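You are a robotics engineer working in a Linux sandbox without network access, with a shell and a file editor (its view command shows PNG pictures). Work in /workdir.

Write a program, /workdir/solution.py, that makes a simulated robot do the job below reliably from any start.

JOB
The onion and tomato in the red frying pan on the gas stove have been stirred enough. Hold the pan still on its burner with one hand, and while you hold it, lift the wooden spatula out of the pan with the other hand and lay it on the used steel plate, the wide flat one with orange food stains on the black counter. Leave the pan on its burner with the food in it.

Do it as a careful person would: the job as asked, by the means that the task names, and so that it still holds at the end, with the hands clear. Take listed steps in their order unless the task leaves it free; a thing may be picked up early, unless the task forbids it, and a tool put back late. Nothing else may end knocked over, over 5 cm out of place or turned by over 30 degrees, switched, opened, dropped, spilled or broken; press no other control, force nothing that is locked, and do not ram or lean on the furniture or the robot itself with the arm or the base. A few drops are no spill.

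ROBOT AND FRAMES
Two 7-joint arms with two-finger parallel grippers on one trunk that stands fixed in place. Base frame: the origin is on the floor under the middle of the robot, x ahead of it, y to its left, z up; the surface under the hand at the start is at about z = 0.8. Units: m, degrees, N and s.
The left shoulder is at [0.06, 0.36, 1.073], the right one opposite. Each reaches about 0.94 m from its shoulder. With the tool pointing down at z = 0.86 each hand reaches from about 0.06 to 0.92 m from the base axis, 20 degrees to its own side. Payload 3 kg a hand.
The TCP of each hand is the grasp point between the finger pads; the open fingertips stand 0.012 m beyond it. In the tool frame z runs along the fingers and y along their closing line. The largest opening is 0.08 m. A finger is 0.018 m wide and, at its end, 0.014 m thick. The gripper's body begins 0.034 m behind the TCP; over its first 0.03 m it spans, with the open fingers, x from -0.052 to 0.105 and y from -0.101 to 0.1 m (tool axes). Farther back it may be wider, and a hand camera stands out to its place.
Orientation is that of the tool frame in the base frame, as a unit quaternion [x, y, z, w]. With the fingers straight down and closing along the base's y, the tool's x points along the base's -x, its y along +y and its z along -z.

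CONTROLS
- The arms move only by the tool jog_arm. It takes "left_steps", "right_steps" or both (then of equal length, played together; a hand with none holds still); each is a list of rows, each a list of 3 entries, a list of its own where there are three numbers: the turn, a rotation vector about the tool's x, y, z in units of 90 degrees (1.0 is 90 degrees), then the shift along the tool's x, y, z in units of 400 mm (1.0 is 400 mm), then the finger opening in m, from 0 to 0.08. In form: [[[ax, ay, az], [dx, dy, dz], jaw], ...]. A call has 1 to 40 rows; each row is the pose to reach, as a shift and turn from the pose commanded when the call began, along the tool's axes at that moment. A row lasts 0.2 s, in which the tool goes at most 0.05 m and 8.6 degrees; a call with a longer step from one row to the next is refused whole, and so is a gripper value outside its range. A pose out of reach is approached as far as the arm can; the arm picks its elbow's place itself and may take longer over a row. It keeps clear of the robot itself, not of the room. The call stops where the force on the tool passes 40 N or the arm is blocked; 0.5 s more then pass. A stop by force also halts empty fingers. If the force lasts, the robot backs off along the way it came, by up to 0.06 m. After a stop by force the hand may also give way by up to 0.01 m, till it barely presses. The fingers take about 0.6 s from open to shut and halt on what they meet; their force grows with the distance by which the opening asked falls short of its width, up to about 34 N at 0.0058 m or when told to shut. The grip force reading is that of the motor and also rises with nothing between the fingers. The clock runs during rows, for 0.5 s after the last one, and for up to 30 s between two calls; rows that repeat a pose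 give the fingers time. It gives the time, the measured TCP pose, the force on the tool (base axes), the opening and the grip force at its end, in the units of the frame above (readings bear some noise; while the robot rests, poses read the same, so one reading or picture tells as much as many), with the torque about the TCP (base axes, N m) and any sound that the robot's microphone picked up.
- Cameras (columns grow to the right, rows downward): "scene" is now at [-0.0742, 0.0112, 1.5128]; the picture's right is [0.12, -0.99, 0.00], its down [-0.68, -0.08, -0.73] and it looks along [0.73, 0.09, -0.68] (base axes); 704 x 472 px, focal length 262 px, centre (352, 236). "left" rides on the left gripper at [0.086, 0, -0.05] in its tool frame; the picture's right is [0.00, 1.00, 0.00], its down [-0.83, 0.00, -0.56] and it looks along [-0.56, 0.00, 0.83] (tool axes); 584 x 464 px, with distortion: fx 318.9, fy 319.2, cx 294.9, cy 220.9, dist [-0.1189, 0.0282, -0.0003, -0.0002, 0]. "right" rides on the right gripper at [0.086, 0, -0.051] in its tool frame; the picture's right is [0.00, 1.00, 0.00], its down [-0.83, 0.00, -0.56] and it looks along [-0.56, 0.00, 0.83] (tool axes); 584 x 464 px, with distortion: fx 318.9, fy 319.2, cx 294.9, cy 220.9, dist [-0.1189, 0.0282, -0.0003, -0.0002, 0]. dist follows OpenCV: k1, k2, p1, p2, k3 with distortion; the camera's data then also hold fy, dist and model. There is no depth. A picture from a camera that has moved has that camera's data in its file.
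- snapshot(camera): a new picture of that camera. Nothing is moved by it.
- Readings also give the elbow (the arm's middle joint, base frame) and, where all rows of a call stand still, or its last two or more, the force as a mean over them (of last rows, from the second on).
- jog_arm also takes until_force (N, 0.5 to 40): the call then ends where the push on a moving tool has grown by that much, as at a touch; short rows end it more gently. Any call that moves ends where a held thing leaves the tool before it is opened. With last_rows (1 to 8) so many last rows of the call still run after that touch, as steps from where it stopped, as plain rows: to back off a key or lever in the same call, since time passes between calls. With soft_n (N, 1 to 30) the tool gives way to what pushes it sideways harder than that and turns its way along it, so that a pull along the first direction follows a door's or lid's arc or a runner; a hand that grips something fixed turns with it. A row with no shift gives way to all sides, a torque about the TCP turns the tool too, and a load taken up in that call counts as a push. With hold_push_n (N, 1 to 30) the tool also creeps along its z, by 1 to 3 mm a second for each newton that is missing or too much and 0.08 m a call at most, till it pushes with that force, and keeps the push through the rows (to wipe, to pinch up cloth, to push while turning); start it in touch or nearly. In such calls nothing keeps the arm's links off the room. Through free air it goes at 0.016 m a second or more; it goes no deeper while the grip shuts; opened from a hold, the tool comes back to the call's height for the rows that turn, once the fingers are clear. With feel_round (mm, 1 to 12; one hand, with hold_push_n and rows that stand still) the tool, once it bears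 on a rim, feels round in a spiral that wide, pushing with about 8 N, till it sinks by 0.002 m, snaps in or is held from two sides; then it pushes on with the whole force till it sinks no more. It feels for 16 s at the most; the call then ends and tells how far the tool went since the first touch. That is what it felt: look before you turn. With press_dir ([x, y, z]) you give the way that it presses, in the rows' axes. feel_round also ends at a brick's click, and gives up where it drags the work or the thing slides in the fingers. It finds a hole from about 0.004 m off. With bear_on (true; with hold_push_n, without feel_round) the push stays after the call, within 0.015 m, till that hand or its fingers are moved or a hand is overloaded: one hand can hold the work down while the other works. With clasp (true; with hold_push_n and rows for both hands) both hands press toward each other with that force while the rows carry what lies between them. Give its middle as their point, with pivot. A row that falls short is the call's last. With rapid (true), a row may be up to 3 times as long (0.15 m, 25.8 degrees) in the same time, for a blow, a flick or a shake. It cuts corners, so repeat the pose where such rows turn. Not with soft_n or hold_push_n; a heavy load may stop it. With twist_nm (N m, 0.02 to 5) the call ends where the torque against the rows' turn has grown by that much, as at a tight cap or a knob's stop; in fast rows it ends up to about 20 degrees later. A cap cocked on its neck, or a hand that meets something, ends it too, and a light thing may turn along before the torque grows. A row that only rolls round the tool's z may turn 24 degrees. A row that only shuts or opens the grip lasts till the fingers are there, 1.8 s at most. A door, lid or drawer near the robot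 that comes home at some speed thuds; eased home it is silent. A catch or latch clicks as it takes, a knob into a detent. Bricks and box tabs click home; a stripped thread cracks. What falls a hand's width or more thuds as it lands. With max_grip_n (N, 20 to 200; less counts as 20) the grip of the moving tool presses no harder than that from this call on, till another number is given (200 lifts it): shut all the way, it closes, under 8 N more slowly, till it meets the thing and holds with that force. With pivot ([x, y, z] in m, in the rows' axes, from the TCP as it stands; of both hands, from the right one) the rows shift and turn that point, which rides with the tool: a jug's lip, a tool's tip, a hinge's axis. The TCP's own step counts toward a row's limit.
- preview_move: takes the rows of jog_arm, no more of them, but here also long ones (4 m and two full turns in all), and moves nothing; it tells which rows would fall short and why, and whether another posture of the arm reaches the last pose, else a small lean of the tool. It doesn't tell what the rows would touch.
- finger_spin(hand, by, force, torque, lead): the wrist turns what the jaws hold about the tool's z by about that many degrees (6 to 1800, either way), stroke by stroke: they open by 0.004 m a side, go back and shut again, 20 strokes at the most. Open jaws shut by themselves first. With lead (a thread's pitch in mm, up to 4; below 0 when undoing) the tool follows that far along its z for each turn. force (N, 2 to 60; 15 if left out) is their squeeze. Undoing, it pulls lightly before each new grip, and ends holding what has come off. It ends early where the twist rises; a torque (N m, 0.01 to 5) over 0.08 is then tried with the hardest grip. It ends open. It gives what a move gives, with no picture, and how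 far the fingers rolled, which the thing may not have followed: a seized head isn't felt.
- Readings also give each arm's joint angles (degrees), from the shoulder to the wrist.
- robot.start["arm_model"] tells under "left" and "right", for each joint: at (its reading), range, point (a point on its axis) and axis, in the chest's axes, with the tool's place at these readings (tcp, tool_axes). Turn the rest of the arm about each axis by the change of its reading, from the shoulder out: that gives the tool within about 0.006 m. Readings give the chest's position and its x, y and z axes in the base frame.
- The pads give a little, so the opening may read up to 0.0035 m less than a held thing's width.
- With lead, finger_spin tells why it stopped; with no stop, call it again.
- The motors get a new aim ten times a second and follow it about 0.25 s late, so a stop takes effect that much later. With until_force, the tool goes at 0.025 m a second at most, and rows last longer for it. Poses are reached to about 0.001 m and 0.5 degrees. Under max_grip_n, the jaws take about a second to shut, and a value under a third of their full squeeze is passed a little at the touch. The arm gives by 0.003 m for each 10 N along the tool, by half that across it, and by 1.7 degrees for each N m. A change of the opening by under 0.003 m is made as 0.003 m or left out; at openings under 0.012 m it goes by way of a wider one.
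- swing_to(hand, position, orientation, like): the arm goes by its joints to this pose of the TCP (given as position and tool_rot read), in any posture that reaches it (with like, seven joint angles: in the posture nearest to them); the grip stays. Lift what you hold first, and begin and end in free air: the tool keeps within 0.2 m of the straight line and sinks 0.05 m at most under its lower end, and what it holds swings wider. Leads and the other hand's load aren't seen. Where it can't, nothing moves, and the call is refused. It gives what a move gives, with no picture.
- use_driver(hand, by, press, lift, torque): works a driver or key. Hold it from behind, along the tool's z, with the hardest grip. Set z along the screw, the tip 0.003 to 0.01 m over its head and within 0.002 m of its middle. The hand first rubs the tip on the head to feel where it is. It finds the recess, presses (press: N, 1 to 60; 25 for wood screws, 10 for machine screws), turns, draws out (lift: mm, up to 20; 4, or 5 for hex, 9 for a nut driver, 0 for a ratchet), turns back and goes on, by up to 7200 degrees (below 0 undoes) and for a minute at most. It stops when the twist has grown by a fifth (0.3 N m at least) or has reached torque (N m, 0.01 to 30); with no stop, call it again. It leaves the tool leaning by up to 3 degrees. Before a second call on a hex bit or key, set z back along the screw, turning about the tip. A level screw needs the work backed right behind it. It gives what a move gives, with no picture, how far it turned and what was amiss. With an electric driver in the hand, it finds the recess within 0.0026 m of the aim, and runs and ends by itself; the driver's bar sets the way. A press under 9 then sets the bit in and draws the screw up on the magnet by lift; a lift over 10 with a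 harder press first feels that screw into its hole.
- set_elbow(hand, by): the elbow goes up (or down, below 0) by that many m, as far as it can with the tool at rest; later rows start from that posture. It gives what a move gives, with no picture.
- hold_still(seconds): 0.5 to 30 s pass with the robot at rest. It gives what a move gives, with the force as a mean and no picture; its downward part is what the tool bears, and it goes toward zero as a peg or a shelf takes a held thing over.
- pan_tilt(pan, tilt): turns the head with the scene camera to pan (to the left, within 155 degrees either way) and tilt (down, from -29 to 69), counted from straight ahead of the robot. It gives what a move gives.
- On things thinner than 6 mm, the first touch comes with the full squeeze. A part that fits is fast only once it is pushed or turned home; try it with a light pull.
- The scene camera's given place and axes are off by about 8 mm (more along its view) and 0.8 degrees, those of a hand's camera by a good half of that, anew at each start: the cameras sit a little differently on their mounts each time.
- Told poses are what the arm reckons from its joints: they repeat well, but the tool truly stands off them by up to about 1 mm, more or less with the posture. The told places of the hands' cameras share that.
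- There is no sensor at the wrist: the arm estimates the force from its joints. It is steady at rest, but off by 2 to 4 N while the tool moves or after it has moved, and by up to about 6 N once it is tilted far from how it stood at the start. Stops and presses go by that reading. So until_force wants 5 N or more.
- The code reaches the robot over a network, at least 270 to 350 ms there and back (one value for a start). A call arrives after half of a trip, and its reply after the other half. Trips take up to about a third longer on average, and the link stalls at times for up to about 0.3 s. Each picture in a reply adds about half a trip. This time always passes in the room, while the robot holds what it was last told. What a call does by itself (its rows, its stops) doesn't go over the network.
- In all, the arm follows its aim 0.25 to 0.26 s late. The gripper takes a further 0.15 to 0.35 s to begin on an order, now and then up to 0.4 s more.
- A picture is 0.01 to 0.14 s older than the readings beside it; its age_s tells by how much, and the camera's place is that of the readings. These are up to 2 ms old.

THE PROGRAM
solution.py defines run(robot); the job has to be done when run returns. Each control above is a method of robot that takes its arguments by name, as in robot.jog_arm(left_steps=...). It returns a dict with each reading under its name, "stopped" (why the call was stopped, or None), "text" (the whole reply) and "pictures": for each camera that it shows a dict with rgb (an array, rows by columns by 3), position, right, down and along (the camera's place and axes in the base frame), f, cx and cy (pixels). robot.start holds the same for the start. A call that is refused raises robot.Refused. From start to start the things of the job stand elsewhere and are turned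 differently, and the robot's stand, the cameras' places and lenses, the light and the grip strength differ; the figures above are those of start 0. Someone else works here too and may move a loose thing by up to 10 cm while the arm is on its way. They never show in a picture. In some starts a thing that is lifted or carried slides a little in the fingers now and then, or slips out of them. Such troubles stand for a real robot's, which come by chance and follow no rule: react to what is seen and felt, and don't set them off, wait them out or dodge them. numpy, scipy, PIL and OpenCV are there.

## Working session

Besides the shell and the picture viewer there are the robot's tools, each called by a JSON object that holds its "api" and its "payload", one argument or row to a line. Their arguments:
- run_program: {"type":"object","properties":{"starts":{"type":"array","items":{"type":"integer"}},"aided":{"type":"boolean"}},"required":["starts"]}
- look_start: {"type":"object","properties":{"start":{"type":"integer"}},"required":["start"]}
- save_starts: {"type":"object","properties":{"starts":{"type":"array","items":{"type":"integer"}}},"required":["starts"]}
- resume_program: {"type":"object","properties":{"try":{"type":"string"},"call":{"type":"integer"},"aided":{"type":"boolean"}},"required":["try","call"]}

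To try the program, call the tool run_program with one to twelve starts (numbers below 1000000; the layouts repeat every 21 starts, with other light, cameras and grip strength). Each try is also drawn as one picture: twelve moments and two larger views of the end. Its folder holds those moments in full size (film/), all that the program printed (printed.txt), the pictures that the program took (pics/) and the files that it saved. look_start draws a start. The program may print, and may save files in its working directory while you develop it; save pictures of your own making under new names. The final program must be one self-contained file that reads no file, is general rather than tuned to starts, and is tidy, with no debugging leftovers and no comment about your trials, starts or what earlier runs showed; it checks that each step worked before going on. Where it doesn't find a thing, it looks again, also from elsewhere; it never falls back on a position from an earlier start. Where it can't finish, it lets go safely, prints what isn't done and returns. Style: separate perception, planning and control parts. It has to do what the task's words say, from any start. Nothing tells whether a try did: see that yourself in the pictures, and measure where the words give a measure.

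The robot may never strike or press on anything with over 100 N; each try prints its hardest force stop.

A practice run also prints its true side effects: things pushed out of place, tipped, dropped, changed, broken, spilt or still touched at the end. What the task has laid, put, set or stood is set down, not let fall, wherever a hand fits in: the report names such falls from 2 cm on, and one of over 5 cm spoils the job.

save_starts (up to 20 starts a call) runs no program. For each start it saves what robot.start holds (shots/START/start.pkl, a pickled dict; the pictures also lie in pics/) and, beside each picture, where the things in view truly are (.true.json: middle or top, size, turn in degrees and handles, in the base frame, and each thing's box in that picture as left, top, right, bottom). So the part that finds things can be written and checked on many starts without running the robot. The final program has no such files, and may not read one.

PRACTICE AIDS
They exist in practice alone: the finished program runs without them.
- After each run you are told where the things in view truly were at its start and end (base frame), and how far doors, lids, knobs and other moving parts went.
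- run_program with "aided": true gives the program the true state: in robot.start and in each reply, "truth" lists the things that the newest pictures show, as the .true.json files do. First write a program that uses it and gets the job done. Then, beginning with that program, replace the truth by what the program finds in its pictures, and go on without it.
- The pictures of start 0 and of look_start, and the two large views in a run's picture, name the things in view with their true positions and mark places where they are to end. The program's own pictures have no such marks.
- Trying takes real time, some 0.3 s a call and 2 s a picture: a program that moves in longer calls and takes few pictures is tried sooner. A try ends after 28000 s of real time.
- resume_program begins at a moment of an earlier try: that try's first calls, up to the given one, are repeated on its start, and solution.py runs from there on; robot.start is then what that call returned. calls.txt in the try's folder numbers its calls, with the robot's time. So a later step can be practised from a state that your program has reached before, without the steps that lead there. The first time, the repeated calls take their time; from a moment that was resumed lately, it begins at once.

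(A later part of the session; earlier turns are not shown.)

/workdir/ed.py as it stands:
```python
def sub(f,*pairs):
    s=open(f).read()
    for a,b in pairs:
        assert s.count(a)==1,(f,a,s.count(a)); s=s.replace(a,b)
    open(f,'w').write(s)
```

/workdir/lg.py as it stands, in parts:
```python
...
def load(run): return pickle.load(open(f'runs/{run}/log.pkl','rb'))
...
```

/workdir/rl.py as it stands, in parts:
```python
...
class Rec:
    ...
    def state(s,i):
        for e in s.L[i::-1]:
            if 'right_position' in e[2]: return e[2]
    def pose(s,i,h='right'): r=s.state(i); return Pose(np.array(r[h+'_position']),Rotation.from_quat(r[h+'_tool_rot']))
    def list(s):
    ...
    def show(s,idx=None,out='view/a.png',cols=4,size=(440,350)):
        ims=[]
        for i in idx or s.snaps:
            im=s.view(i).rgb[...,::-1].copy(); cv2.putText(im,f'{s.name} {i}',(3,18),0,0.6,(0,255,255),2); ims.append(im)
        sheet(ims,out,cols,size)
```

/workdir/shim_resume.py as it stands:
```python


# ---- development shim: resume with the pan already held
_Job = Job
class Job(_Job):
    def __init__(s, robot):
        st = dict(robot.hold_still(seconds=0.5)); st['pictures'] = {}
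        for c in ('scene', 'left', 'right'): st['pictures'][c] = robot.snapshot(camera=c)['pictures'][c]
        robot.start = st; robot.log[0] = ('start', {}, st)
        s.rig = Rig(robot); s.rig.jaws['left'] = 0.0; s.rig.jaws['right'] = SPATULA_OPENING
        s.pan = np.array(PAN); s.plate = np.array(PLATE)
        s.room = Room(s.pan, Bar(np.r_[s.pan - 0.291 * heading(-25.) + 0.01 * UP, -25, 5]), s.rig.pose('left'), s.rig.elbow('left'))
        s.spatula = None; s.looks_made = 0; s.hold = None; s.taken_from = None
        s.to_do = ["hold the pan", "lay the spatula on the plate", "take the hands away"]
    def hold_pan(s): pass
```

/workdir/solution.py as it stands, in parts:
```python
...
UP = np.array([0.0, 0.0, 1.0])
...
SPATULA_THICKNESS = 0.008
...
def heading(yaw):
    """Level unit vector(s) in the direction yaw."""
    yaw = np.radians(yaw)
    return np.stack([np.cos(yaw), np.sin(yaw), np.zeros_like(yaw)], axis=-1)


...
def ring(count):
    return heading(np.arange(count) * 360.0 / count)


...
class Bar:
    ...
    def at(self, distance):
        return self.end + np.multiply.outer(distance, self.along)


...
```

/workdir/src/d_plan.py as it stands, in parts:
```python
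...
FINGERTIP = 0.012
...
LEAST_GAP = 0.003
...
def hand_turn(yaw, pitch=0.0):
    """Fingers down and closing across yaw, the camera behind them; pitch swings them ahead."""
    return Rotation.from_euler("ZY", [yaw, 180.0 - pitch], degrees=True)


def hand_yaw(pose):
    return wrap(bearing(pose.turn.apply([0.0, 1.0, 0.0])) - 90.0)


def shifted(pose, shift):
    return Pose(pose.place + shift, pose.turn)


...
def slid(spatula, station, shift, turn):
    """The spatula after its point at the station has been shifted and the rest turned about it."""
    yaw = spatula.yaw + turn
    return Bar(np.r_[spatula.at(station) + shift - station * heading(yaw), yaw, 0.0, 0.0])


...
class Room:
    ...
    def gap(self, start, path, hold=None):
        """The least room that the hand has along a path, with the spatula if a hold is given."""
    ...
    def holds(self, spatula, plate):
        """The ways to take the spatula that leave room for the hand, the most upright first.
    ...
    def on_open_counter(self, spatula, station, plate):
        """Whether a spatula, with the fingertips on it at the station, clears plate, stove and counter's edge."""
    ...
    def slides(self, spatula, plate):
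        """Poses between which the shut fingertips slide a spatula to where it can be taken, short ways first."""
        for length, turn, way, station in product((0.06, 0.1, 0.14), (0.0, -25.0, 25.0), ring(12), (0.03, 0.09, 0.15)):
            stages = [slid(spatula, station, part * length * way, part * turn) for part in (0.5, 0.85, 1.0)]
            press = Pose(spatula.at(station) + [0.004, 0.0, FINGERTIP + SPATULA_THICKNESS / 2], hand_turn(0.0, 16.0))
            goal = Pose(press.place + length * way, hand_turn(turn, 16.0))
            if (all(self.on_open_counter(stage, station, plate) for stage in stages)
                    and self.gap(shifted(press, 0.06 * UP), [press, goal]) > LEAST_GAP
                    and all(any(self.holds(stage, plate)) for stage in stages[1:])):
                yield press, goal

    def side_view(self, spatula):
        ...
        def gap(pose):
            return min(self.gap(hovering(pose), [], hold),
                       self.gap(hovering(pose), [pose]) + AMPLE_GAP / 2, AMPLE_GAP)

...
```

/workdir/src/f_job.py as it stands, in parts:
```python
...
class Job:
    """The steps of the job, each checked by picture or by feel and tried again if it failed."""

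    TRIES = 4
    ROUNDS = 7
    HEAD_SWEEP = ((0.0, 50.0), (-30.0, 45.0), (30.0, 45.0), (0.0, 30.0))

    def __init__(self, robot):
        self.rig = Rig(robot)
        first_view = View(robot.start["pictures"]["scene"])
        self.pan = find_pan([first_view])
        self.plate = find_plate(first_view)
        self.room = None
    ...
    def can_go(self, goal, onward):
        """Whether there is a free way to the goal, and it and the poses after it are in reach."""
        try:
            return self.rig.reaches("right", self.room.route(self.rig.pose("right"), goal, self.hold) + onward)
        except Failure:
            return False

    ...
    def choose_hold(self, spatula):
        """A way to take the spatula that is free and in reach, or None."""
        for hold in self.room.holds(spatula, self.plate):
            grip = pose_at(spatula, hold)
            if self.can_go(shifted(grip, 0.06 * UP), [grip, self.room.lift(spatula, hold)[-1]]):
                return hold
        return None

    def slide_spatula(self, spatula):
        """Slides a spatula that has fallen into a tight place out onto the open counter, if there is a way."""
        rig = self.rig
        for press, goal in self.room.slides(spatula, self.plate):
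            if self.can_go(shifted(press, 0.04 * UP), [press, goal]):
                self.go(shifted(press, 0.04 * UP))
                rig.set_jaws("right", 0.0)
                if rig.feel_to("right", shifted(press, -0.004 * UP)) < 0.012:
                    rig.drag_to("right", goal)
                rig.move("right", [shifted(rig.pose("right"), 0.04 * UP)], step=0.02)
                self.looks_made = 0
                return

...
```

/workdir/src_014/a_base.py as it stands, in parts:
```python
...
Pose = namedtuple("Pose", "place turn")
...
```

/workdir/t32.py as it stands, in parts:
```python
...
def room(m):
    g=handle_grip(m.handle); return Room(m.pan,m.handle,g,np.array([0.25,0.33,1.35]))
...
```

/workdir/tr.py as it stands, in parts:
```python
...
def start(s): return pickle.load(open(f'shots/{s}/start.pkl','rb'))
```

```bash
cd /workdir && python - <<'E'
from rl import *
r=Rec('015_start23')
import collections
c=collections.Counter()
for i,(n,k,o) in enumerate(r.L[:110]):
    if n=='preview_move': c[o['text'][:330]]+=1
    elif n=='jog_arm': print(i,o['t'],o['right_position'],round(hand_yaw(r.pose(i))),o['right_joint angles'])
for t,n in c.most_common(12): print(n,t)
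print({j: v for j,v in enumerate(pickle.load(open('shots/0/start.pkl','rb'))['arm_model']['right']['joints'])} if 0 else '')
m=pickle.load(open('shots/0/start.pkl','rb'))['arm_model']['right']; print(m)
E
```

```text
5 52.2 [0.6582, -0.1013, 1.1702] 45 [16.7, 17.3, 8.0, 81.0, -2.3, 81.9, -20.0]
7 55.3 [0.4477, -0.0514, 1.0481] 65 [22.7, -7.6, 15.5, 130.6, 2.1, 56.8, -27.9]
62 77.9 [0.5783, -0.0507, 1.1704] 25 [18.9, 7.8, 12.8, 94.1, -1.7, 78.5, 6.9]
64 80.8 [0.4445, -0.0574, 1.0588] 65 [22.1, -9.5, 15.5, 130.9, 2.9, 58.2, -29.2]
27 right hand would fall short: row 1, 2 (row 1: the arm would meet the other arm; short by 0.043 m and 12.0 degrees; another posture of the arm reaches the last pose)
23 right hand would fall short: row 1, 2, 3 (row 1: the arm would meet the other arm; short by 0.043 m and 12.0 degrees; another posture of the arm reaches the last pose)
22 right hand would fall short: row 1, 2 (row 1: the arm would meet the other arm; short by 0.026 m and 8.0 degrees; another posture of the arm reaches the last pose)
12 right hand would fall short: row 1, 2, 3 (row 1: the arm would meet the other arm; short by 0.026 m and 8.0 degrees; another posture of the arm reaches the last pose)
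2 right hand would fall short: row 1, 2, 3 (row 1: the arm would meet the other arm; short by 0.026 m and 8.0 degrees; no clear posture reaches the last pose from here; it does with the tool turned by [14.0, 0.0, 4.0] degrees about the base axes)
2 right hand would fall short: row 1, 2, 3 (row 1: the arm would meet the other arm; short by 0.026 m and 8.0 degrees; no clear posture reaches the last pose from here; it does with the tool turned by [13.0, -6.0, 4.0] degrees about the base axes)
2 right hand would fall short: row 1, 2, 3 (row 1: the arm would meet the other arm; short by 0.026 m and 8.0 degrees; no clear posture reaches the last pose from here; it does with the tool turned by [-13.0, -6.0, -4.0] degrees about the base axes)
1 right hand would fall short: row 2, 3, 4 (row 2: the arm would meet the other arm; short by 0.019 m and 0.0 degrees; no clear posture reaches the last pose from here; it does with the tool turned by [14.0, 4.0, 4.0] degrees about the base axes)
1 right hand would fall short: row 1, 2, 3 (row 1: the arm would meet the other arm; short by 0.043 m and 12.0 degrees; no clear posture reaches the last pose from here; it does with the tool turned by [10.0, 11.0, 3.0] degrees about the base axes)
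1 right hand would fall short: row 1, 2, 3 (row 1: the arm would meet the other arm; short by 0.043 m and 12.0 degrees; no clear posture reaches the last pose from here; it does with the tool turned by [-13.0, -6.0, -4.0] degrees about the base axes)
1 right hand would fall short: row 2, 4 (row 2: the arm would meet the other arm; short by 0.01 m and 0.0 degrees; no clear posture reaches the last pose from here; it does with the tool turned by [14.0, 5.0, 4.0] degrees about the base axes)
1 right hand would fall short: row 2, 4 (row 2: the arm would meet the other arm; short by 0.005 m and 0.0 degrees; no clear posture reaches the last pose from here; it does with the tool turned by [14.0, 5.0, 4.0] degrees about the base axes)

{'at': [4.09, -18.22, 4.5, 114.26, 1.38, 83.87, 8.2], 'range': [[-164.0, 164.0], [-99.0, 99.0], [-164.0, 164.0], [6.0, 174.0], [-164.0, 164.0], [-33.0, 179.0], [-209.0, 119.0]], 'point': [[0.06, -0.36, 0.0], [0.06, -0.36, 0.0], [-0.0386, -0.367, 0.3002], [0.0389, -0.355, 0.3259], [0.4252, -0.2972, 0.3672], [0.4252, -0.2972, 0.3672], [0.5124, -0.2847, 0.2602]], 'axis': [[0.0, 0.0, 1.0], [-0.0713, 0.9975, 0.0], [-0.3119, -0.0223, 0.9499], [-0.1454, 0.9891, -0.0245], [0.9842, 0.142, -0.106], [-0.1429, 0.9897, -0.0005], [0.0009, -0.0004, -1.0]], 'slides': [False, False, False, False, False, False, False], 'tcp': [0.5125, -0.2847, 0.1602], 'tool_axes': [[-1.0, -0.0002, -0.0009], [-0.0002, 1.0, -0.0004], [0.0009, -0.0004, -1.0]]}
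```

```bash
cd /workdir && python - <<'E'
from rl import *
r=Rec('015_start23')
st=r.state(8); print(st['left_position'],st['left_tool_rot'],st['left_elbow'],st['right_elbow'])
for i,(n,k,o) in enumerate(r.L[:64]):
    if n=='preview_move':
        p=r.pose(i); out=[]
        for a,d,j in k['right_steps']:
            q=Pose(p.place+p.turn.apply(np.array(d)*0.4),p.turn*Rotation.from_rotvec(np.array(a)*90,degrees=True))
            out.append(f"{np.round(q.place,3)} y{hand_yaw(q):.0f} z{np.round(q.turn.apply([0,0,1]),2)}")
        print(i,' | '.join(out),'::',o['text'][28:110])
E
```

```text
[0.591, 0.1701, 1.001] [0.209, 0.943, -0.057, 0.251] [0.1379, 0.3301, 1.389] [0.085, -0.3252, 1.3969]
9 [ 0.448 -0.211  1.048] y-163 z[ 0.26  0.08 -0.96] | [0.481 0.088 0.875] y-163 z[ 0.26  0.08 -0.96] | [0.481 0.088 0.815] y-163 z[ 0.26  0.08 -0.96] | [0.481 0.088 0.935] y-163 z[ 0.26  0.08 -0.96] ::  row 2, 3, 4 (row 2: the arm would meet the other arm; short by 0.019 m and 0.0 de
10 [0.457 0.079 0.863] y0 z[ 0.28 -0.   -0.96] | [0.457 0.079 0.823] y0 z[ 0.28 -0.   -0.96] | [0.457 0.139 0.823] y0 z[ 0.28 -0.   -0.96] ::  row 1, 2, 3 (row 1: the arm would meet the other arm; short by 0.043 m and 12.0 d
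11 [0.457 0.079 0.863] y0 z[ 0.28 -0.   -0.96] | [0.457 0.079 0.823] y0 z[ 0.28 -0.   -0.96] | [0.427 0.131 0.823] y0 z[ 0.28 -0.   -0.96] ::  row 1, 2, 3 (row 1: the arm would meet the other arm; short by 0.043 m and 12.0 d
12 [0.457 0.079 0.863] y0 z[ 0.28 -0.   -0.96] | [0.457 0.079 0.823] y0 z[ 0.28 -0.   -0.96] | [0.405 0.109 0.823] y0 z[ 0.28 -0.   -0.96] ::  row 1, 2, 3 (row 1: the arm would meet the other arm; short by 0.043 m and 12.0 d
13 [0.457 0.079 0.863] y0 z[ 0.28 -0.   -0.96] | [0.457 0.079 0.823] y0 z[ 0.28 -0.   -0.96] | [0.397 0.079 0.823] y0 z[ 0.28 -0.   -0.96] ::  row 1, 2, 3 (row 1: the arm would meet the other arm; short by 0.043 m and 12.0 d
14 [0.457 0.079 0.863] y0 z[ 0.28 -0.   -0.96] | [0.457 0.079 0.823] y0 z[ 0.28 -0.   -0.96] | [0.405 0.049 0.823] y0 z[ 0.28 -0.   -0.96] ::  row 1, 2 (row 1: the arm would meet the other arm; short by 0.043 m and 12.0 degr
15 [0.457 0.079 0.863] y0 z[ 0.28 -0.   -0.96] | [0.457 0.079 0.823] y0 z[ 0.28 -0.   -0.96] | [0.427 0.027 0.823] y0 z[ 0.28 -0.   -0.96] ::  row 1, 2 (row 1: the arm would meet the other arm; short by 0.043 m and 12.0 degr
16 [0.457 0.079 0.863] y0 z[ 0.28 -0.   -0.96] | [0.457 0.079 0.823] y0 z[ 0.28 -0.   -0.96] | [0.457 0.019 0.823] y0 z[ 0.28 -0.   -0.96] ::  row 1, 2 (row 1: the arm would meet the other arm; short by 0.043 m and 12.0 degr
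17 [0.457 0.079 0.863] y0 z[ 0.28 -0.   -0.96] | [0.457 0.079 0.823] y0 z[ 0.28 -0.   -0.96] | [0.487 0.027 0.823] y0 z[ 0.28 -0.   -0.96] ::  row 1, 2 (row 1: the arm would meet the other arm; short by 0.043 m and 12.0 degr
18 [0.457 0.079 0.863] y0 z[ 0.28 -0.   -0.96] | [0.457 0.079 0.823] y0 z[ 0.28 -0.   -0.96] | [0.509 0.049 0.823] y0 z[ 0.28 -0.   -0.96] ::  row 1, 2, 3 (row 1: the arm would meet the other arm; short by 0.043 m and 12.0 d
19 [0.457 0.079 0.863] y0 z[ 0.28 -0.   -0.96] | [0.457 0.079 0.823] y0 z[ 0.28 -0.   -0.96] | [0.427 0.131 0.823] y-25 z[ 0.25 -0.12 -0.96] ::  row 1, 2, 3 (row 1: the arm would meet the other arm; short by 0.043 m and 12.0 d
20 [0.457 0.079 0.863] y0 z[ 0.28 -0.   -0.96] | [0.457 0.079 0.823] y0 z[ 0.28 -0.   -0.96] | [0.405 0.109 0.823] y-25 z[ 0.25 -0.12 -0.96] ::  row 1, 2, 3 (row 1: the arm would meet the other arm; short by 0.043 m and 12.0 d
21 [0.457 0.079 0.863] y0 z[ 0.28 -0.   -0.96] | [0.457 0.079 0.823] y0 z[ 0.28 -0.   -0.96] | [0.397 0.079 0.823] y-25 z[ 0.25 -0.12 -0.96] ::  row 1, 2, 3 (row 1: the arm would meet the other arm; short by 0.043 m and 12.0 d
22 [0.457 0.079 0.863] y0 z[ 0.28 -0.   -0.96] | [0.457 0.079 0.823] y0 z[ 0.28 -0.   -0.96] | [0.405 0.049 0.823] y-25 z[ 0.25 -0.12 -0.96] ::  row 1, 2, 3 (row 1: the arm would meet the other arm; short by 0.043 m and 12.0 d
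23 [0.457 0.079 0.863] y0 z[ 0.28 -0.   -0.96] | [0.457 0.079 0.823] y0 z[ 0.28 -0.   -0.96] | [0.427 0.027 0.823] y-25 z[ 0.25 -0.12 -0.96] ::  row 1, 2, 3 (row 1: the arm would meet the other arm; short by 0.043 m and 12.0 d
24 [0.457 0.079 0.863] y0 z[ 0.28 -0.   -0.96] | [0.457 0.079 0.823] y0 z[ 0.28 -0.   -0.96] | [0.457 0.019 0.823] y-25 z[ 0.25 -0.12 -0.96] ::  row 1, 2, 3 (row 1: the arm would meet the other arm; short by 0.043 m and 12.0 d
25 [0.457 0.079 0.863] y0 z[ 0.28 -0.   -0.96] | [0.457 0.079 0.823] y0 z[ 0.28 -0.   -0.96] | [0.487 0.027 0.823] y-25 z[ 0.25 -0.12 -0.96] ::  row 1, 2, 3 (row 1: the arm would meet the other arm; short by 0.043 m and 12.0 d
26 [0.457 0.079 0.863] y0 z[ 0.28 -0.   -0.96] | [0.457 0.079 0.823] y0 z[ 0.28 -0.   -0.96] | [0.457 0.139 0.823] y25 z[ 0.25  0.12 -0.96] ::  row 1, 2, 3 (row 1: the arm would meet the other arm; short by 0.043 m and 12.0 d
27 [0.457 0.079 0.863] y0 z[ 0.28 -0.   -0.96] | [0.457 0.079 0.823] y0 z[ 0.28 -0.   -0.96] | [0.427 0.131 0.823] y25 z[ 0.25  0.12 -0.96] ::  row 1, 2, 3 (row 1: the arm would meet the other arm; short by 0.043 m and 12.0 d
28 [0.457 0.079 0.863] y0 z[ 0.28 -0.   -0.96] | [0.457 0.079 0.823] y0 z[ 0.28 -0.   -0.96] | [0.405 0.109 0.823] y25 z[ 0.25  0.12 -0.96] ::  row 1, 2, 3 (row 1: the arm would meet the other arm; short by 0.043 m and 12.0 d
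29 [0.457 0.079 0.863] y0 z[ 0.28 -0.   -0.96] | [0.457 0.079 0.823] y0 z[ 0.28 -0.   -0.96] | [0.397 0.079 0.823] y25 z[ 0.25  0.12 -0.96] ::  row 1, 2, 3 (row 1: the arm would meet the other arm; short by 0.043 m and 12.0 d
30 [0.457 0.079 0.863] y0 z[ 0.28 -0.   -0.96] | [0.457 0.079 0.823] y0 z[ 0.28 -0.   -0.96] | [0.405 0.049 0.823] y25 z[ 0.25  0.12 -0.96] ::  row 1, 2 (row 1: the arm would meet the other arm; short by 0.043 m and 12.0 degr
31 [0.457 0.079 0.863] y0 z[ 0.28 -0.   -0.96] | [0.457 0.079 0.823] y0 z[ 0.28 -0.   -0.96] | [0.427 0.027 0.823] y25 z[ 0.25  0.12 -0.96] ::  row 1, 2 (row 1: the arm would meet the other arm; short by 0.043 m and 12.0 degr
32 [0.457 0.079 0.863] y0 z[ 0.28 -0.   -0.96] | [0.457 0.079 0.823] y0 z[ 0.28 -0.   -0.96] | [0.457 0.019 0.823] y25 z[ 0.25  0.12 -0.96] ::  row 1, 2 (row 1: the arm would meet the other arm; short by 0.043 m and 12.0 degr
33 [0.457 0.079 0.863] y0 z[ 0.28 -0.   -0.96] | [0.457 0.079 0.823] y0 z[ 0.28 -0.   -0.96] | [0.487 0.027 0.823] y25 z[ 0.25  0.12 -0.96] ::  row 1, 2 (row 1: the arm would meet the other arm; short by 0.043 m and 12.0 degr
34 [0.457 0.079 0.863] y0 z[ 0.28 -0.   -0.96] | [0.457 0.079 0.823] y0 z[ 0.28 -0.   -0.96] | [0.509 0.049 0.823] y25 z[ 0.25  0.12 -0.96] ::  row 1, 2 (row 1: the arm would meet the other arm; short by 0.043 m and 12.0 degr
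35 [0.457 0.079 0.863] y0 z[ 0.28 -0.   -0.96] | [0.457 0.079 0.823] y0 z[ 0.28 -0.   -0.96] | [0.407 0.166 0.823] y0 z[ 0.28 -0.   -0.96] ::  row 1, 2, 3 (row 1: the arm would meet the other arm; short by 0.043 m and 12.0 d
36 [0.457 0.079 0.863] y0 z[ 0.28 -0.   -0.96] | [0.457 0.079 0.823] y0 z[ 0.28 -0.   -0.96] | [0.37  0.129 0.823] y0 z[ 0.28 -0.   -0.96] ::  row 1, 2, 3 (row 1: the arm would meet the other arm; short by 0.043 m and 12.0 d
37 [0.457 0.079 0.863] y0 z[ 0.28 -0.   -0.96] | [0.457 0.079 0.823] y0 z[ 0.28 -0.   -0.96] | [0.37  0.029 0.823] y0 z[ 0.28 -0.   -0.96] ::  row 1, 2 (row 1: the arm would meet the other arm; short by 0.043 m and 12.0 degr
38 [0.457 0.079 0.863] y0 z[ 0.28 -0.   -0.96] | [0.457 0.079 0.823] y0 z[ 0.28 -0.   -0.96] | [ 0.407 -0.007  0.823] y0 z[ 0.28 -0.   -0.96] ::  row 1, 2 (row 1: the arm would meet the other arm; short by 0.043 m and 12.0 degr
39 [0.457 0.079 0.863] y0 z[ 0.28 -0.   -0.96] | [0.457 0.079 0.823] y0 z[ 0.28 -0.   -0.96] | [ 0.457 -0.021  0.823] y0 z[ 0.28 -0.   -0.96] ::  row 1, 2 (row 1: the arm would meet the other arm; short by 0.043 m and 12.0 degr
40 [0.457 0.079 0.863] y0 z[ 0.28 -0.   -0.96] | [0.457 0.079 0.823] y0 z[ 0.28 -0.   -0.96] | [ 0.507 -0.007  0.823] y0 z[ 0.28 -0.   -0.96] ::  row 1, 2 (row 1: the arm would meet the other arm; short by 0.043 m and 12.0 degr
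41 [0.457 0.079 0.863] y0 z[ 0.28 -0.   -0.96] | [0.457 0.079 0.823] y0 z[ 0.28 -0.   -0.96] | [0.407 0.166 0.823] y-25 z[ 0.25 -0.12 -0.96] ::  row 1, 2, 3 (row 1: the arm would meet the other arm; short by 0.043 m and 12.0 d
42 [0.457 0.079 0.863] y0 z[ 0.28 -0.   -0.96] | [0.457 0.079 0.823] y0 z[ 0.28 -0.   -0.96] | [ 0.407 -0.007  0.823] y-25 z[ 0.25 -0.12 -0.96] ::  row 1, 2 (row 1: the arm would meet the other arm; short by 0.043 m and 12.0 degr
43 [0.457 0.079 0.863] y0 z[ 0.28 -0.   -0.96] | [0.457 0.079 0.823] y0 z[ 0.28 -0.   -0.96] | [ 0.457 -0.021  0.823] y-25 z[ 0.25 -0.12 -0.96] ::  row 1, 2 (row 1: the arm would meet the other arm; short by 0.043 m and 12.0 degr
44 [0.457 0.079 0.863] y0 z[ 0.28 -0.   -0.96] | [0.457 0.079 0.823] y0 z[ 0.28 -0.   -0.96] | [ 0.507 -0.007  0.823] y-25 z[ 0.25 -0.12 -0.96] ::  row 1, 2 (row 1: the arm would meet the other arm; short by 0.043 m and 12.0 degr
45 [0.457 0.079 0.863] y0 z[ 0.28 -0.   -0.96] | [0.457 0.079 0.823] y0 z[ 0.28 -0.   -0.96] | [0.407 0.166 0.823] y25 z[ 0.25  0.12 -0.96] ::  row 1, 2, 3 (row 1: the arm would meet the other arm; short by 0.043 m and 12.0 d
46 [0.457 0.079 0.863] y0 z[ 0.28 -0.   -0.96] | [0.457 0.079 0.823] y0 z[ 0.28 -0.   -0.96] | [0.37  0.129 0.823] y25 z[ 0.25  0.12 -0.96] ::  row 1, 2, 3 (row 1: the arm would meet the other arm; short by 0.043 m and 12.0 d
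47 [0.457 0.079 0.863] y0 z[ 0.28 -0.   -0.96] | [0.457 0.079 0.823] y0 z[ 0.28 -0.   -0.96] | [0.357 0.079 0.823] y25 z[ 0.25  0.12 -0.96] ::  row 1, 2, 3 (row 1: the arm would meet the other arm; short by 0.043 m and 12.0 d
48 [0.457 0.079 0.863] y0 z[ 0.28 -0.   -0.96] | [0.457 0.079 0.823] y0 z[ 0.28 -0.   -0.96] | [0.37  0.029 0.823] y25 z[ 0.25  0.12 -0.96] ::  row 1, 2 (row 1: the arm would meet the other arm; short by 0.043 m and 12.0 degr
49 [0.457 0.079 0.863] y0 z[ 0.28 -0.   -0.96] | [0.457 0.079 0.823] y0 z[ 0.28 -0.   -0.96] | [ 0.407 -0.007  0.823] y25 z[ 0.25  0.12 -0.96] ::  row 1, 2 (row 1: the arm would meet the other arm; short by 0.043 m and 12.0 degr
50 [0.457 0.079 0.863] y0 z[ 0.28 -0.   -0.96] | [0.457 0.079 0.823] y0 z[ 0.28 -0.   -0.96] | [ 0.457 -0.021  0.823] y25 z[ 0.25  0.12 -0.96] ::  row 1, 2 (row 1: the arm would meet the other arm; short by 0.043 m and 12.0 degr
51 [0.457 0.079 0.863] y0 z[ 0.28 -0.   -0.96] | [0.457 0.079 0.823] y0 z[ 0.28 -0.   -0.96] | [ 0.507 -0.007  0.823] y25 z[ 0.25  0.12 -0.96] ::  row 1, 2 (row 1: the arm would meet the other arm; short by 0.043 m and 12.0 degr
52 [0.457 0.079 0.863] y0 z[ 0.28 -0.   -0.96] | [0.457 0.079 0.823] y0 z[ 0.28 -0.   -0.96] | [0.543 0.029 0.823] y25 z[ 0.25  0.12 -0.96] ::  row 1, 2 (row 1: the arm would meet the other arm; short by 0.043 m and 12.0 degr
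53 [0.457 0.079 0.863] y0 z[ 0.28 -0.   -0.96] | [0.457 0.079 0.823] y0 z[ 0.28 -0.   -0.96] | [0.387 0.2   0.823] y0 z[ 0.28 -0.   -0.96] ::  row 1, 2, 3 (row 1: the arm would meet the other arm; short by 0.043 m and 12.0 d
54 [0.457 0.079 0.863] y0 z[ 0.28 -0.   -0.96] | [0.457 0.079 0.823] y0 z[ 0.28 -0.   -0.96] | [ 0.387 -0.042  0.823] y0 z[ 0.28 -0.   -0.96] ::  row 1, 2 (row 1: the arm would meet the other arm; short by 0.043 m and 12.0 degr
55 [0.457 0.079 0.863] y0 z[ 0.28 -0.   -0.96] | [0.457 0.079 0.823] y0 z[ 0.28 -0.   -0.96] | [ 0.457 -0.061  0.823] y0 z[ 0.28 -0.   -0.96] ::  row 1, 2 (row 1: the arm would meet the other arm; short by 0.043 m and 12.0 degr
56 [0.457 0.079 0.863] y0 z[ 0.28 -0.   -0.96] | [0.457 0.079 0.823] y0 z[ 0.28 -0.   -0.96] | [0.387 0.2   0.823] y-25 z[ 0.25 -0.12 -0.96] ::  row 1, 2, 3 (row 1: the arm would meet the other arm; short by 0.043 m and 12.0 d
57 [0.457 0.079 0.863] y0 z[ 0.28 -0.   -0.96] | [0.457 0.079 0.823] y0 z[ 0.28 -0.   -0.96] | [ 0.387 -0.042  0.823] y-25 z[ 0.25 -0.12 -0.96] ::  row 1, 2 (row 1: the arm would meet the other arm; short by 0.043 m and 12.0 degr
58 [0.457 0.079 0.863] y0 z[ 0.28 -0.   -0.96] | [0.457 0.079 0.823] y0 z[ 0.28 -0.   -0.96] | [ 0.457 -0.061  0.823] y-25 z[ 0.25 -0.12 -0.96] ::  row 1, 2 (row 1: the arm would meet the other arm; short by 0.043 m and 12.0 degr
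59 [0.457 0.079 0.863] y0 z[ 0.28 -0.   -0.96] | [0.457 0.079 0.823] y0 z[ 0.28 -0.   -0.96] | [0.387 0.2   0.823] y25 z[ 0.25  0.12 -0.96] ::  row 1, 2, 3 (row 1: the arm would meet the other arm; short by 0.043 m and 12.0 d
60 [0.457 0.079 0.863] y0 z[ 0.28 -0.   -0.96] | [0.457 0.079 0.823] y0 z[ 0.28 -0.   -0.96] | [ 0.387 -0.042  0.823] y25 z[ 0.25  0.12 -0.96] ::  row 1, 2 (row 1: the arm would meet the other arm; short by 0.043 m and 12.0 degr
61 [0.457 0.079 0.863] y0 z[ 0.28 -0.   -0.96] | [0.457 0.079 0.823] y0 z[ 0.28 -0.   -0.96] | [ 0.527 -0.042  0.823] y25 z[ 0.25  0.12 -0.96] ::  row 1, 2 (row 1: the arm would meet the other arm; short by 0.043 m and 12.0 degr
```

```bash
cd /workdir && cp -r src src_015 && python - <<'E'
from ed import sub
sub('src/d_plan.py',
('''        """Poses between which the shut fingertips slide a spatula to where it can be taken, short ways first."""
        for length, turn, way, station in product((0.06, 0.1, 0.14), (0.0, -25.0, 25.0), ring(12), (0.03, 0.09, 0.15)):
            stages = [slid(spatula, station, part * length * way, part * turn) for part in (0.5, 0.85, 1.0)]
            press = Pose(spatula.at(station) + [0.004, 0.0, FINGERTIP + SPATULA_THICKNESS / 2], hand_turn(0.0, 16.0))
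            goal = Pose(press.place + length * way, hand_turn(turn, 16.0))
            if (all(self.on_open_counter(stage, station, plate) for stage in stages)
                    and self.gap(shifted(press, 0.06 * UP), [press, goal]) > LEAST_GAP
                    and all(any(self.holds(stage, plate)) for stage in stages[1:])):
                yield press, goal
''','''        """Ways for the shut fingertips to slide a spatula to where it can be taken, short ones first.

        Each is the hand's first and last pose, and how the spatula lies if it lags a little.
        """
        for length, turn, way, station in product((0.06, 0.1, 0.14), (0.0, -25.0, 25.0), ring(12), (0.03, 0.09, 0.15)):
            stages = [slid(spatula, station, part * length * way, part * turn) for part in (0.5, 0.85, 1.0)]
            if not all(self.on_open_counter(stage, station, plate) for stage in stages):
                continue
            for yaw, pitch in ((0.0, 16.0), (90.0, 25.0)):
                place = spatula.at(station) + 0.004 * heading(yaw) + (FINGERTIP + SPATULA_THICKNESS / 2) * UP
                press = Pose(place, hand_turn(yaw, pitch))
                goal = Pose(place + length * way, hand_turn(yaw + turn, pitch))
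                if (self.gap(shifted(press, 0.06 * UP), [press, goal]) > LEAST_GAP
                        and all(any(self.holds(stage, plate)) for stage in stages[1:])):
                    yield press, goal, stages[1]
'''))
sub('src/f_job.py',
('''        for press, goal in self.room.slides(spatula, self.plate):
            if self.can_go(shifted(press, 0.04 * UP), [press, goal]):
''','''        for press, goal, result in self.room.slides(spatula, self.plate):
            if self.can_go(shifted(press, 0.04 * UP), [press, goal]) and self.choose_hold(result):
'''))
E
awk 'length>120' src/*.py; cat src/*.py > solution.py; python mock.py 2>&1 | tail -5
(cat src/*.py shim_resume.py; echo "PAN=[0.828,0.059,0.993]; PLATE=[0.39,-0.233,0.821]"; cat shim.py) > solution.py
```

```text
16 t 60 calls 22 prev 2 cpu 0.2 short 0 gap 0.03 plate [-0.468  0.04 ] [('grip', [0.03, 0.0]), ('lay', 60)] []
17 t 60 calls 22 prev 2 cpu 0.1 short 0 gap 0.03 plate [-0.38   0.028] [('grip', [0.03, 0.0]), ('lay', 60)] []
18 t 59 calls 22 prev 2 cpu 0.1 short 0 gap 0.03 plate [-0.335 -0.075] [('grip', [0.03, 0.0]), ('lay', 60)] []
19 t 59 calls 22 prev 2 cpu 0.1 short 0 gap 0.03 plate [-0.469 -0.234] [('grip', [0.03, 0.0]), ('lay', 60)] []
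20 t 59 calls 22 prev 2 cpu 0.1 short 0 gap 0.03 plate [-0.426 -0.269] [('grip', [0.03, 0.0]), ('lay', 60)] []
```

{"api": "resume_program", "payload": {
  "try": "014_start23",
  "call": 26,
  "aided": true
}}

```text
start 23: the program ran to its end; ended at 207 s after 119 calls; force stops 0; side effects: none; picture: runs/016_start23/film.png
truly, at the start (base frame, m): red frying pan middle [0.749, 0.096, 0.978], turned 155.0 degrees; wooden spatula middle [0.724, 0.039, 0.995], turned 39.0 degrees; used steel plate middle [0.39, -0.233, 0.811], turned 15.0 degrees; right burner knob middle [0.657, -0.294, 0.868], turned to 0.0 degrees (shut 0.0, open 180.0); steel pot lid middle [0.824, -0.307, 1.074], turned -90.0 degrees; small steel bowl middle [0.721, -0.066, 0.933], turned -90.0 degrees; black cooking pot middle [0.824, -0.307, 1.002], turned -20.0 degrees; brass burner cap middle [0.826, -0.29, 0.933], turned -90.0 degrees; pan support middle [0.826, -0.29, 0.932], turned -90.0 degrees; left burner knob middle [0.657, 0.05, 0.868], turned to 0.0 degrees (shut 0.0, open 180.0)
truly, at the end (base frame, m): red frying pan middle [0.748, 0.094, 0.978], turned 154.0 degrees; wooden spatula middle [0.369, -0.27, 0.817], turned 60.0 degrees; used steel plate middle [0.39, -0.233, 0.811], turned 15.0 degrees; left burner knob middle [0.657, 0.05, 0.868], turned to 0.0 degrees (shut 0.0, open 180.0); small steel bowl middle [0.721, -0.066, 0.933], turned -90.0 degrees; pan support middle [0.826, 0.054, 0.932], turned -90.0 degrees; right burner knob middle [0.657, -0.294, 0.868], turned to 0.0 degrees (shut 0.0, open 180.0); steel pot lid middle [0.824, -0.307, 1.074], turned -90.0 degrees; black cooking pot middle [0.824, -0.307, 1.002], turned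 -20.0 degrees; chilli middle [0.73, 0.4, 0.816], turned -20.0 degrees
truly, parts that move: right burner knob turns from 0 (shut) to 180 (open) degrees: 0 at the start, 0 to 0 on the way, 0 at the end; left burner knob turns from 0 (shut) to 180 (open) degrees: 0 at the start, 0 to 0 on the way, 0 at the end; right vessel cupboard door turns from 0 (shut) to 108 (open) degrees: 0 at the start, 0 to 0 on the way, 0 at the end
Trying again to lay the spatula on the plate: the spatula lay where the hand could not take it
  [67] t=111.0 stopped in row 6 (right hand): the held thing left the tool; the commanded pose is now the measured one
Trying again to lay the spatula on the plate: stopped in row 6 (right hand): the held thing left the tool; the commanded pose is now the measured one
Trying again to lay the spatula on the plate: the right hand fell short of its aim
  [86] t=146.4 stopped in row 7 (right hand): the held thing left the tool; the commanded pose is now the measured one
Trying again to lay the spatula on the plate: stopped in row 7 (right hand): the held thing left the tool; the commanded pose is now the measured one
The spatula lies on the plate and the pan stands on its burner.
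```

```bash
cd /workdir && python - <<'E'
from rl import *
r=Rec('016_start23'); 
import io,contextlib
b=io.StringIO()
with contextlib.redirect_stdout(b): r.list()
for l in b.getvalue().splitlines():
    if 'preview' not in l: print(l[:230])
r.show([i for i in r.snaps if i>4][:16])
E
```

```text
1    hold_still t: 49.1
left_position: [0.5909, 0.1702, 1.001]
left_tool_rot: [0.209, 0.943, -0.057, 0.251]
left_wri
2    snap scene (array([   0.598,    0.124,    0.804, -163.   ,   -0.   ]), array([   0.032,    0.186,    0.336, -177.571]))
3    snap left (array([   0.598,    0.124,    0.804, -163.   ,   -0.   ]), array([   0.032,    0.186,    0.336, -177.571]))
4    snap right (array([   0.598,    0.124,    0.804, -163.   ,   -0.   ]), array([   0.032,    0.186,    0.336, -177.571]))
5 52.4 right 2 [0.6581, -0.1009, 1.1704] 45 0.044 0.1 [-0.1, 0.0, -0.1]  
6    snap right (array([   0.598,    0.124,    0.804, -163.   ,   -0.   ]), array([  0.009,   0.233,   0.366, 179.754]))
7 55.6 right 7 [0.4477, -0.0513, 1.0488] 65 0.0799 0.2 [0.0, 0.2, 0.9]  
8    snap right (array([   0.598,    0.124,    0.804, -163.   ,   -0.   ]), array([   0.195,    0.124,    0.245, -179.623]))
48 72.9 right 7 [0.5117, 0.0997, 0.8674] 90 0.0799 0.0 [-0.7, -0.9, 0.4]  
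49 75.2 right 3 [0.5118, 0.0995, 0.8672] 90 0.0 16.9 [-0.6, -1.1, 0.7]  
50 80.4 right 22 [0.5115, 0.0992, 0.8239] 90 0.0 17.8 [-0.4, 0.4, 2.6] 7.0 
51 83.3 right 10 [0.4625, 0.0731, 0.8236] 90 0.0 17.1 [3.7, 2.9, 10.2]  
52 84.7 right 3 [0.4601, 0.0722, 0.8588] 90 0.0 17.2 [-0.1, 0.7, -0.3]  
53 86.5 right 3 [0.4601, 0.0722, 0.8589] 90 0.0443 0.0 [-0.1, 0.7, -0.2]  
54 88.1 right 3 [0.4603, 0.0718, 0.9088] 90 0.0443 0.1 [1.0, 1.0, -0.7]  
55 90.9 right 10 [0.6576, -0.1018, 1.1703] 45 0.0443 0.1 [0.4, 0.1, -0.3]  
56    snap right (array([   0.549,    0.098,    0.804, -163.   ,   -0.   ]), array([ -0.045,   0.223,   0.366, 179.976]))
57 94.2 right 8 [0.3982, -0.0763, 1.0449] 65 0.0799 0.0 [-0.6, 1.1, 0.5]  
58    snap right (array([   0.549,    0.098,    0.804, -163.   ,   -0.   ]), array([   0.196,    0.123,    0.241, -179.483]))
62 100.6 right 19 [0.4357, 0.0547, 0.8827] -159 0.0799 0.1 [-0.5, -0.8, 1.3]  
63    snap right (array([   0.549,    0.098,    0.804, -163.   ,   -0.   ]), array([ 0.121,  0.008,  0.079, -7.589]))
64 103.0 right 4 [0.4341, 0.0648, 0.8443] -164 0.044 0.2 [0.4, 1.7, 1.8]  
65 107.0 right 16 [0.4335, 0.0659, 0.8149] -163 0.044 0.0 [-0.6, -0.6, 0.1] 7.0 
66 108.9 right 3 [0.4335, 0.0657, 0.8148] -163 0.02 22.6 [-0.6, -0.5, 0.1]  
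67 111.0 right 11 [0.4332, 0.0653, 0.8599] -163 0.0 16.7 [0.3, 0.1, -0.6]  stopped in row 6 (right hand): the held thing left the tool;
68 113.0 right 3 [0.4332, 0.0653, 0.8598] -163 0.0437 0.0 [0.3, 0.2, -0.6]  
69 114.1 right 3 [0.4333, 0.065, 0.8627] -163 0.0437 0.0 [0.9, 0.1, 0.2]  
70 121.9 right 35 [0.6579, -0.1016, 1.1703] 45 0.0437 0.0 [-0.4, 0.1, 0.1]  
71    snap right (array([   0.552,    0.1  ,    0.804, -163.   ,   -0.   ]), array([ -0.042,   0.224,   0.366, 179.871]))
72 125.2 right 8 [0.403, -0.0723, 1.0461] 65 0.0799 0.1 [-0.2, 0.1, 0.9]  
73    snap right (array([   0.552,    0.1  ,    0.804, -163.   ,   -0.   ]), array([   0.193,    0.121,    0.242, -179.374]))
79 132.1 right 18 [0.4361, 0.0627, 0.8758] -161 0.0799 0.1 [0.7, 0.9, 1.3]  
80    snap right (array([   0.552,    0.1  ,    0.804, -163.   ,   -0.   ]), array([  0.122,   0.002,   0.072, -15.75 ]))
81 134.2 right 3 [0.4369, 0.0663, 0.8453] -163 0.0437 0.1 [0.2, 0.7, 1.4]  
82 138.0 right 15 [0.4366, 0.0668, 0.8158] -163 0.0437 0.0 [-0.9, -0.9, -0.4] 7.0 
83 139.8 right 3 [0.4365, 0.0667, 0.8158] -163 0.02 22.1 [-0.8, -1.0, -0.4]  
84 143.8 right 11 [0.4362, 0.0675, 0.9345] -163 0.02 21.7 [-1.8, -0.6, -1.8]  
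86 146.4 right 19 [0.4109, -0.0566, 0.9358] 147 0.0 16.9 [0.5, 0.3, 1.5]  stopped in row 7 (right hand): the held thing left the tool;
87 148.4 right 3 [0.4111, -0.0566, 0.9358] 147 0.0443 0.0 [0.0, 0.8, 1.2]  
88 150.0 right 3 [0.4106, -0.0568, 0.9861] 147 0.0443 0.0 [-0.1, -0.1, 1.6]  
89 153.7 right 14 [0.658, -0.1006, 1.1694] 45 0.0443 0.1 [-0.1, -0.6, -0.2]  
90    snap right (array([  0.501,  -0.124,   0.804, 144.   ,  -0.   ]), array([ -0.113,  -0.111,   0.365, 180.   ]))
91 156.0 right 3 [0.5783, -0.0512, 1.1694] 25 0.0443 0.0 [1.1, -0.4, 1.3]  
92    snap right (array([  0.501,  -0.124,   0.804, 144.   ,  -0.   ]), array([  -0.02 ,   -0.104,    0.365, -179.51 ]))
93 158.9 right 6 [0.4674, -0.1916, 1.171] 65 0.0443 0.1 [0.9, -0.2, 0.8]  
94    snap right (array([  0.501,  -0.124,   0.804, 144.   ,  -0.   ]), array([-0.013,  0.074,  0.367,  1.855]))
95 162.2 right 8 [0.349, -0.0904, 1.1702] 10 0.0443 0.0 [1.2, 0.7, 0.1]  
96    snap right (array([  0.501,  -0.124,   0.804, 144.   ,  -0.   ]), array([   0.143,    0.062,    0.366, -179.893]))
97 167.9 right 19 [0.4615, -0.191, 0.9387] 147 0.0799 0.0 [1.6, 0.3, 0.5]  
98    snap right (array([  0.501,  -0.124,   0.804, 144.   ,  -0.   ]), array([-0.007,  0.077,  0.135,  0.   ]))
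100 171.3 right 4 [0.4199, -0.0709, 0.8763] 147 0.0799 0.1 [0.0, -0.3, 0.5]  
101    snap right (array([  0.501,  -0.124,   0.804, 144.   ,  -0.   ]), array([0.097, 0.005, 0.072, 0.   ]))
102 173.5 right 3 [0.4218, -0.0661, 0.8425] 145 0.044 0.1 [-0.4, -0.5, 0.4]  
103 178.1 right 15 [0.4212, -0.0652, 0.813] 145 0.044 0.0 [0.3, 1.4, -0.3] 7.0 
104 179.9 right 3 [0.4213, -0.0652, 0.813] 145 0.02 22.2 [0.3, 1.5, -0.2]  
105 183.0 right 11 [0.4224, -0.0664, 0.9333] 145 0.02 22.0 [-0.1, 0.2, -0.6]  
107 186.6 right 12 [0.3515, -0.2965, 0.9358] 60 0.02 22.0 [0.2, 0.4, -0.5]  
108    snap right (array([ 0.303, -0.382,  0.931, 60.   ,  2.699]), array([ 0.098,  0.001,  0.009, -0.47 ]))
109 188.8 right 4 [0.3531, -0.2979, 0.859] 60 0.02 21.6 [-0.3, 0.1, 0.5]  
110    snap right (array([ 0.304, -0.383,  0.854, 60.   ,  2.699]), array([ 0.098, -0.   ,  0.009, -0.031]))
111 193.5 right 16 [0.3524, -0.2971, 0.8296] 60 0.02 22.1 [-1.5, -1.1, 8.9] 7.0 
112 195.4 right 3 [0.3521, -0.2982, 0.8285] 60 0.044 0.1 [0.9, -0.8, 1.5]  
113 196.8 right 3 [0.3522, -0.2978, 0.8779] 60 0.044 0.0 [-0.5, -0.3, -0.8]  
114 198.3 right 3 [0.3292, -0.3368, 0.9885] 60 0.044 0.1 [-0.8, 0.1, 0.3]  
115    snap right (array([ 0.304, -0.383,  0.831, 60.   ,  6.278]), array([0.035, 0.001, 0.162, 6.377]))
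116 201.3 right 7 [0.4476, -0.2101, 1.1698] 65 0.044 0.0 [-0.7, -0.2, 0.3]  
117 203.5 left 3 [0.5906, 0.17, 1.0014] -25 0.0799 0.1 [-1.6, 1.0, 0.0]  
118 205.9 left 7 [0.5592, 0.1852, 1.152] -25 0.0799 0.0 [-0.2, 0.6, -0.6]  
119    snap left (array([ 0.304, -0.383,  0.831, 60.   ,  6.278]), array([ 0.183, -0.038,  0.361,  6.101]))
```

View /workdir/view/a.png

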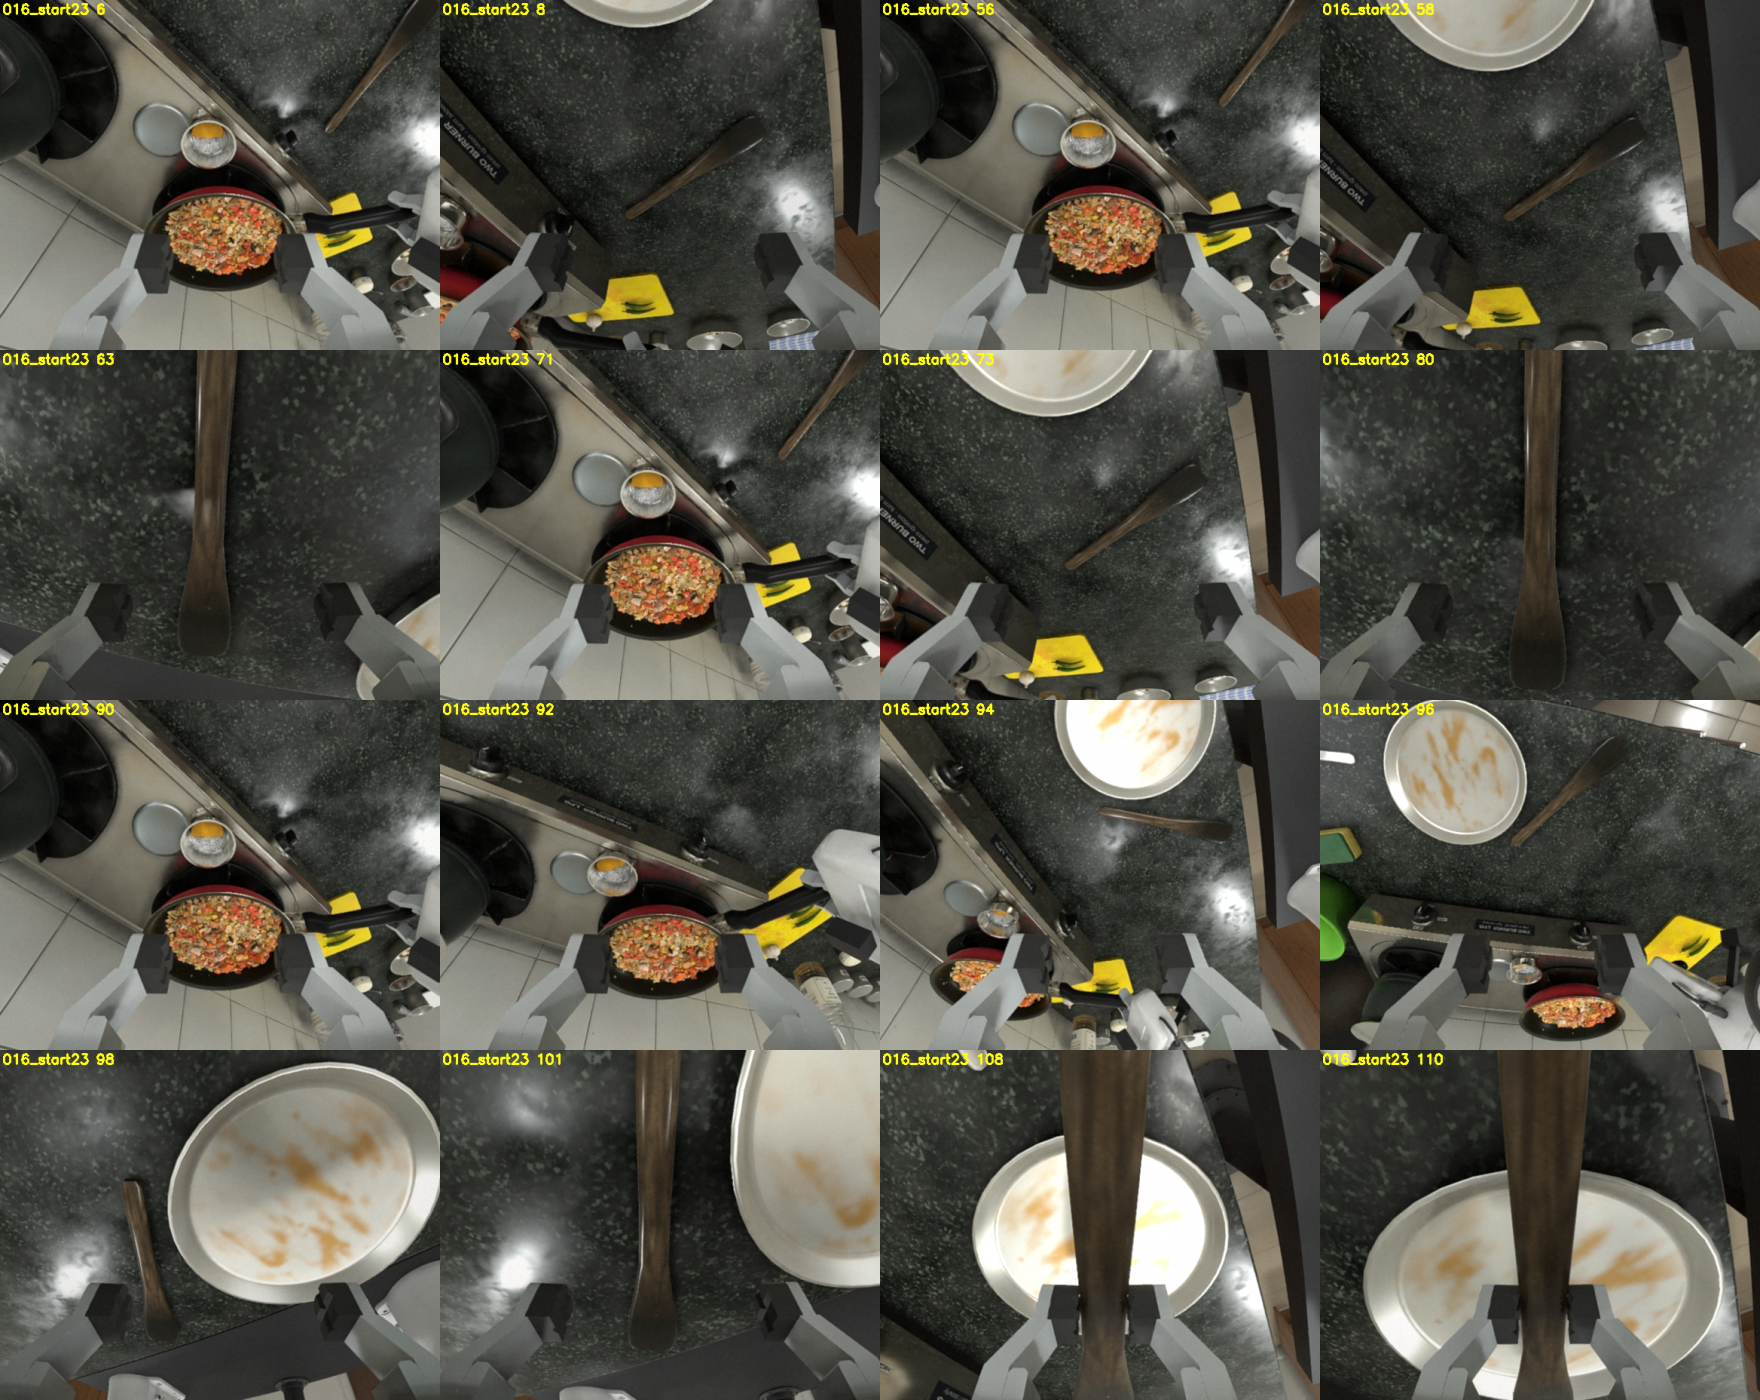

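```bash
cd /workdir && sed -i 's/    ROUNDS = 7/    ROUNDS = 10/' src/f_job.py && cat src/*.py > solution.py && cp -r src src_016 && python mock.py 2>&1 | tail -2; python -m pyflakes solution.py 2>&1 | head; grep -n -i -E "shim|truth|pickle|open\(|debug" solution.py; awk 'length>120' solution.py
```

```text
19 t 59 calls 22 prev 2 cpu 0.1 short 0 gap 0.03 plate [-0.469 -0.234] [('grip', [0.03, 0.0]), ('lay', 60)] []
20 t 59 calls 22 prev 2 cpu 0.1 short 0 gap 0.03 plate [-0.426 -0.269] [('grip', [0.03, 0.0]), ('lay', 60)] []
python3.13: No module named pyflakes
```

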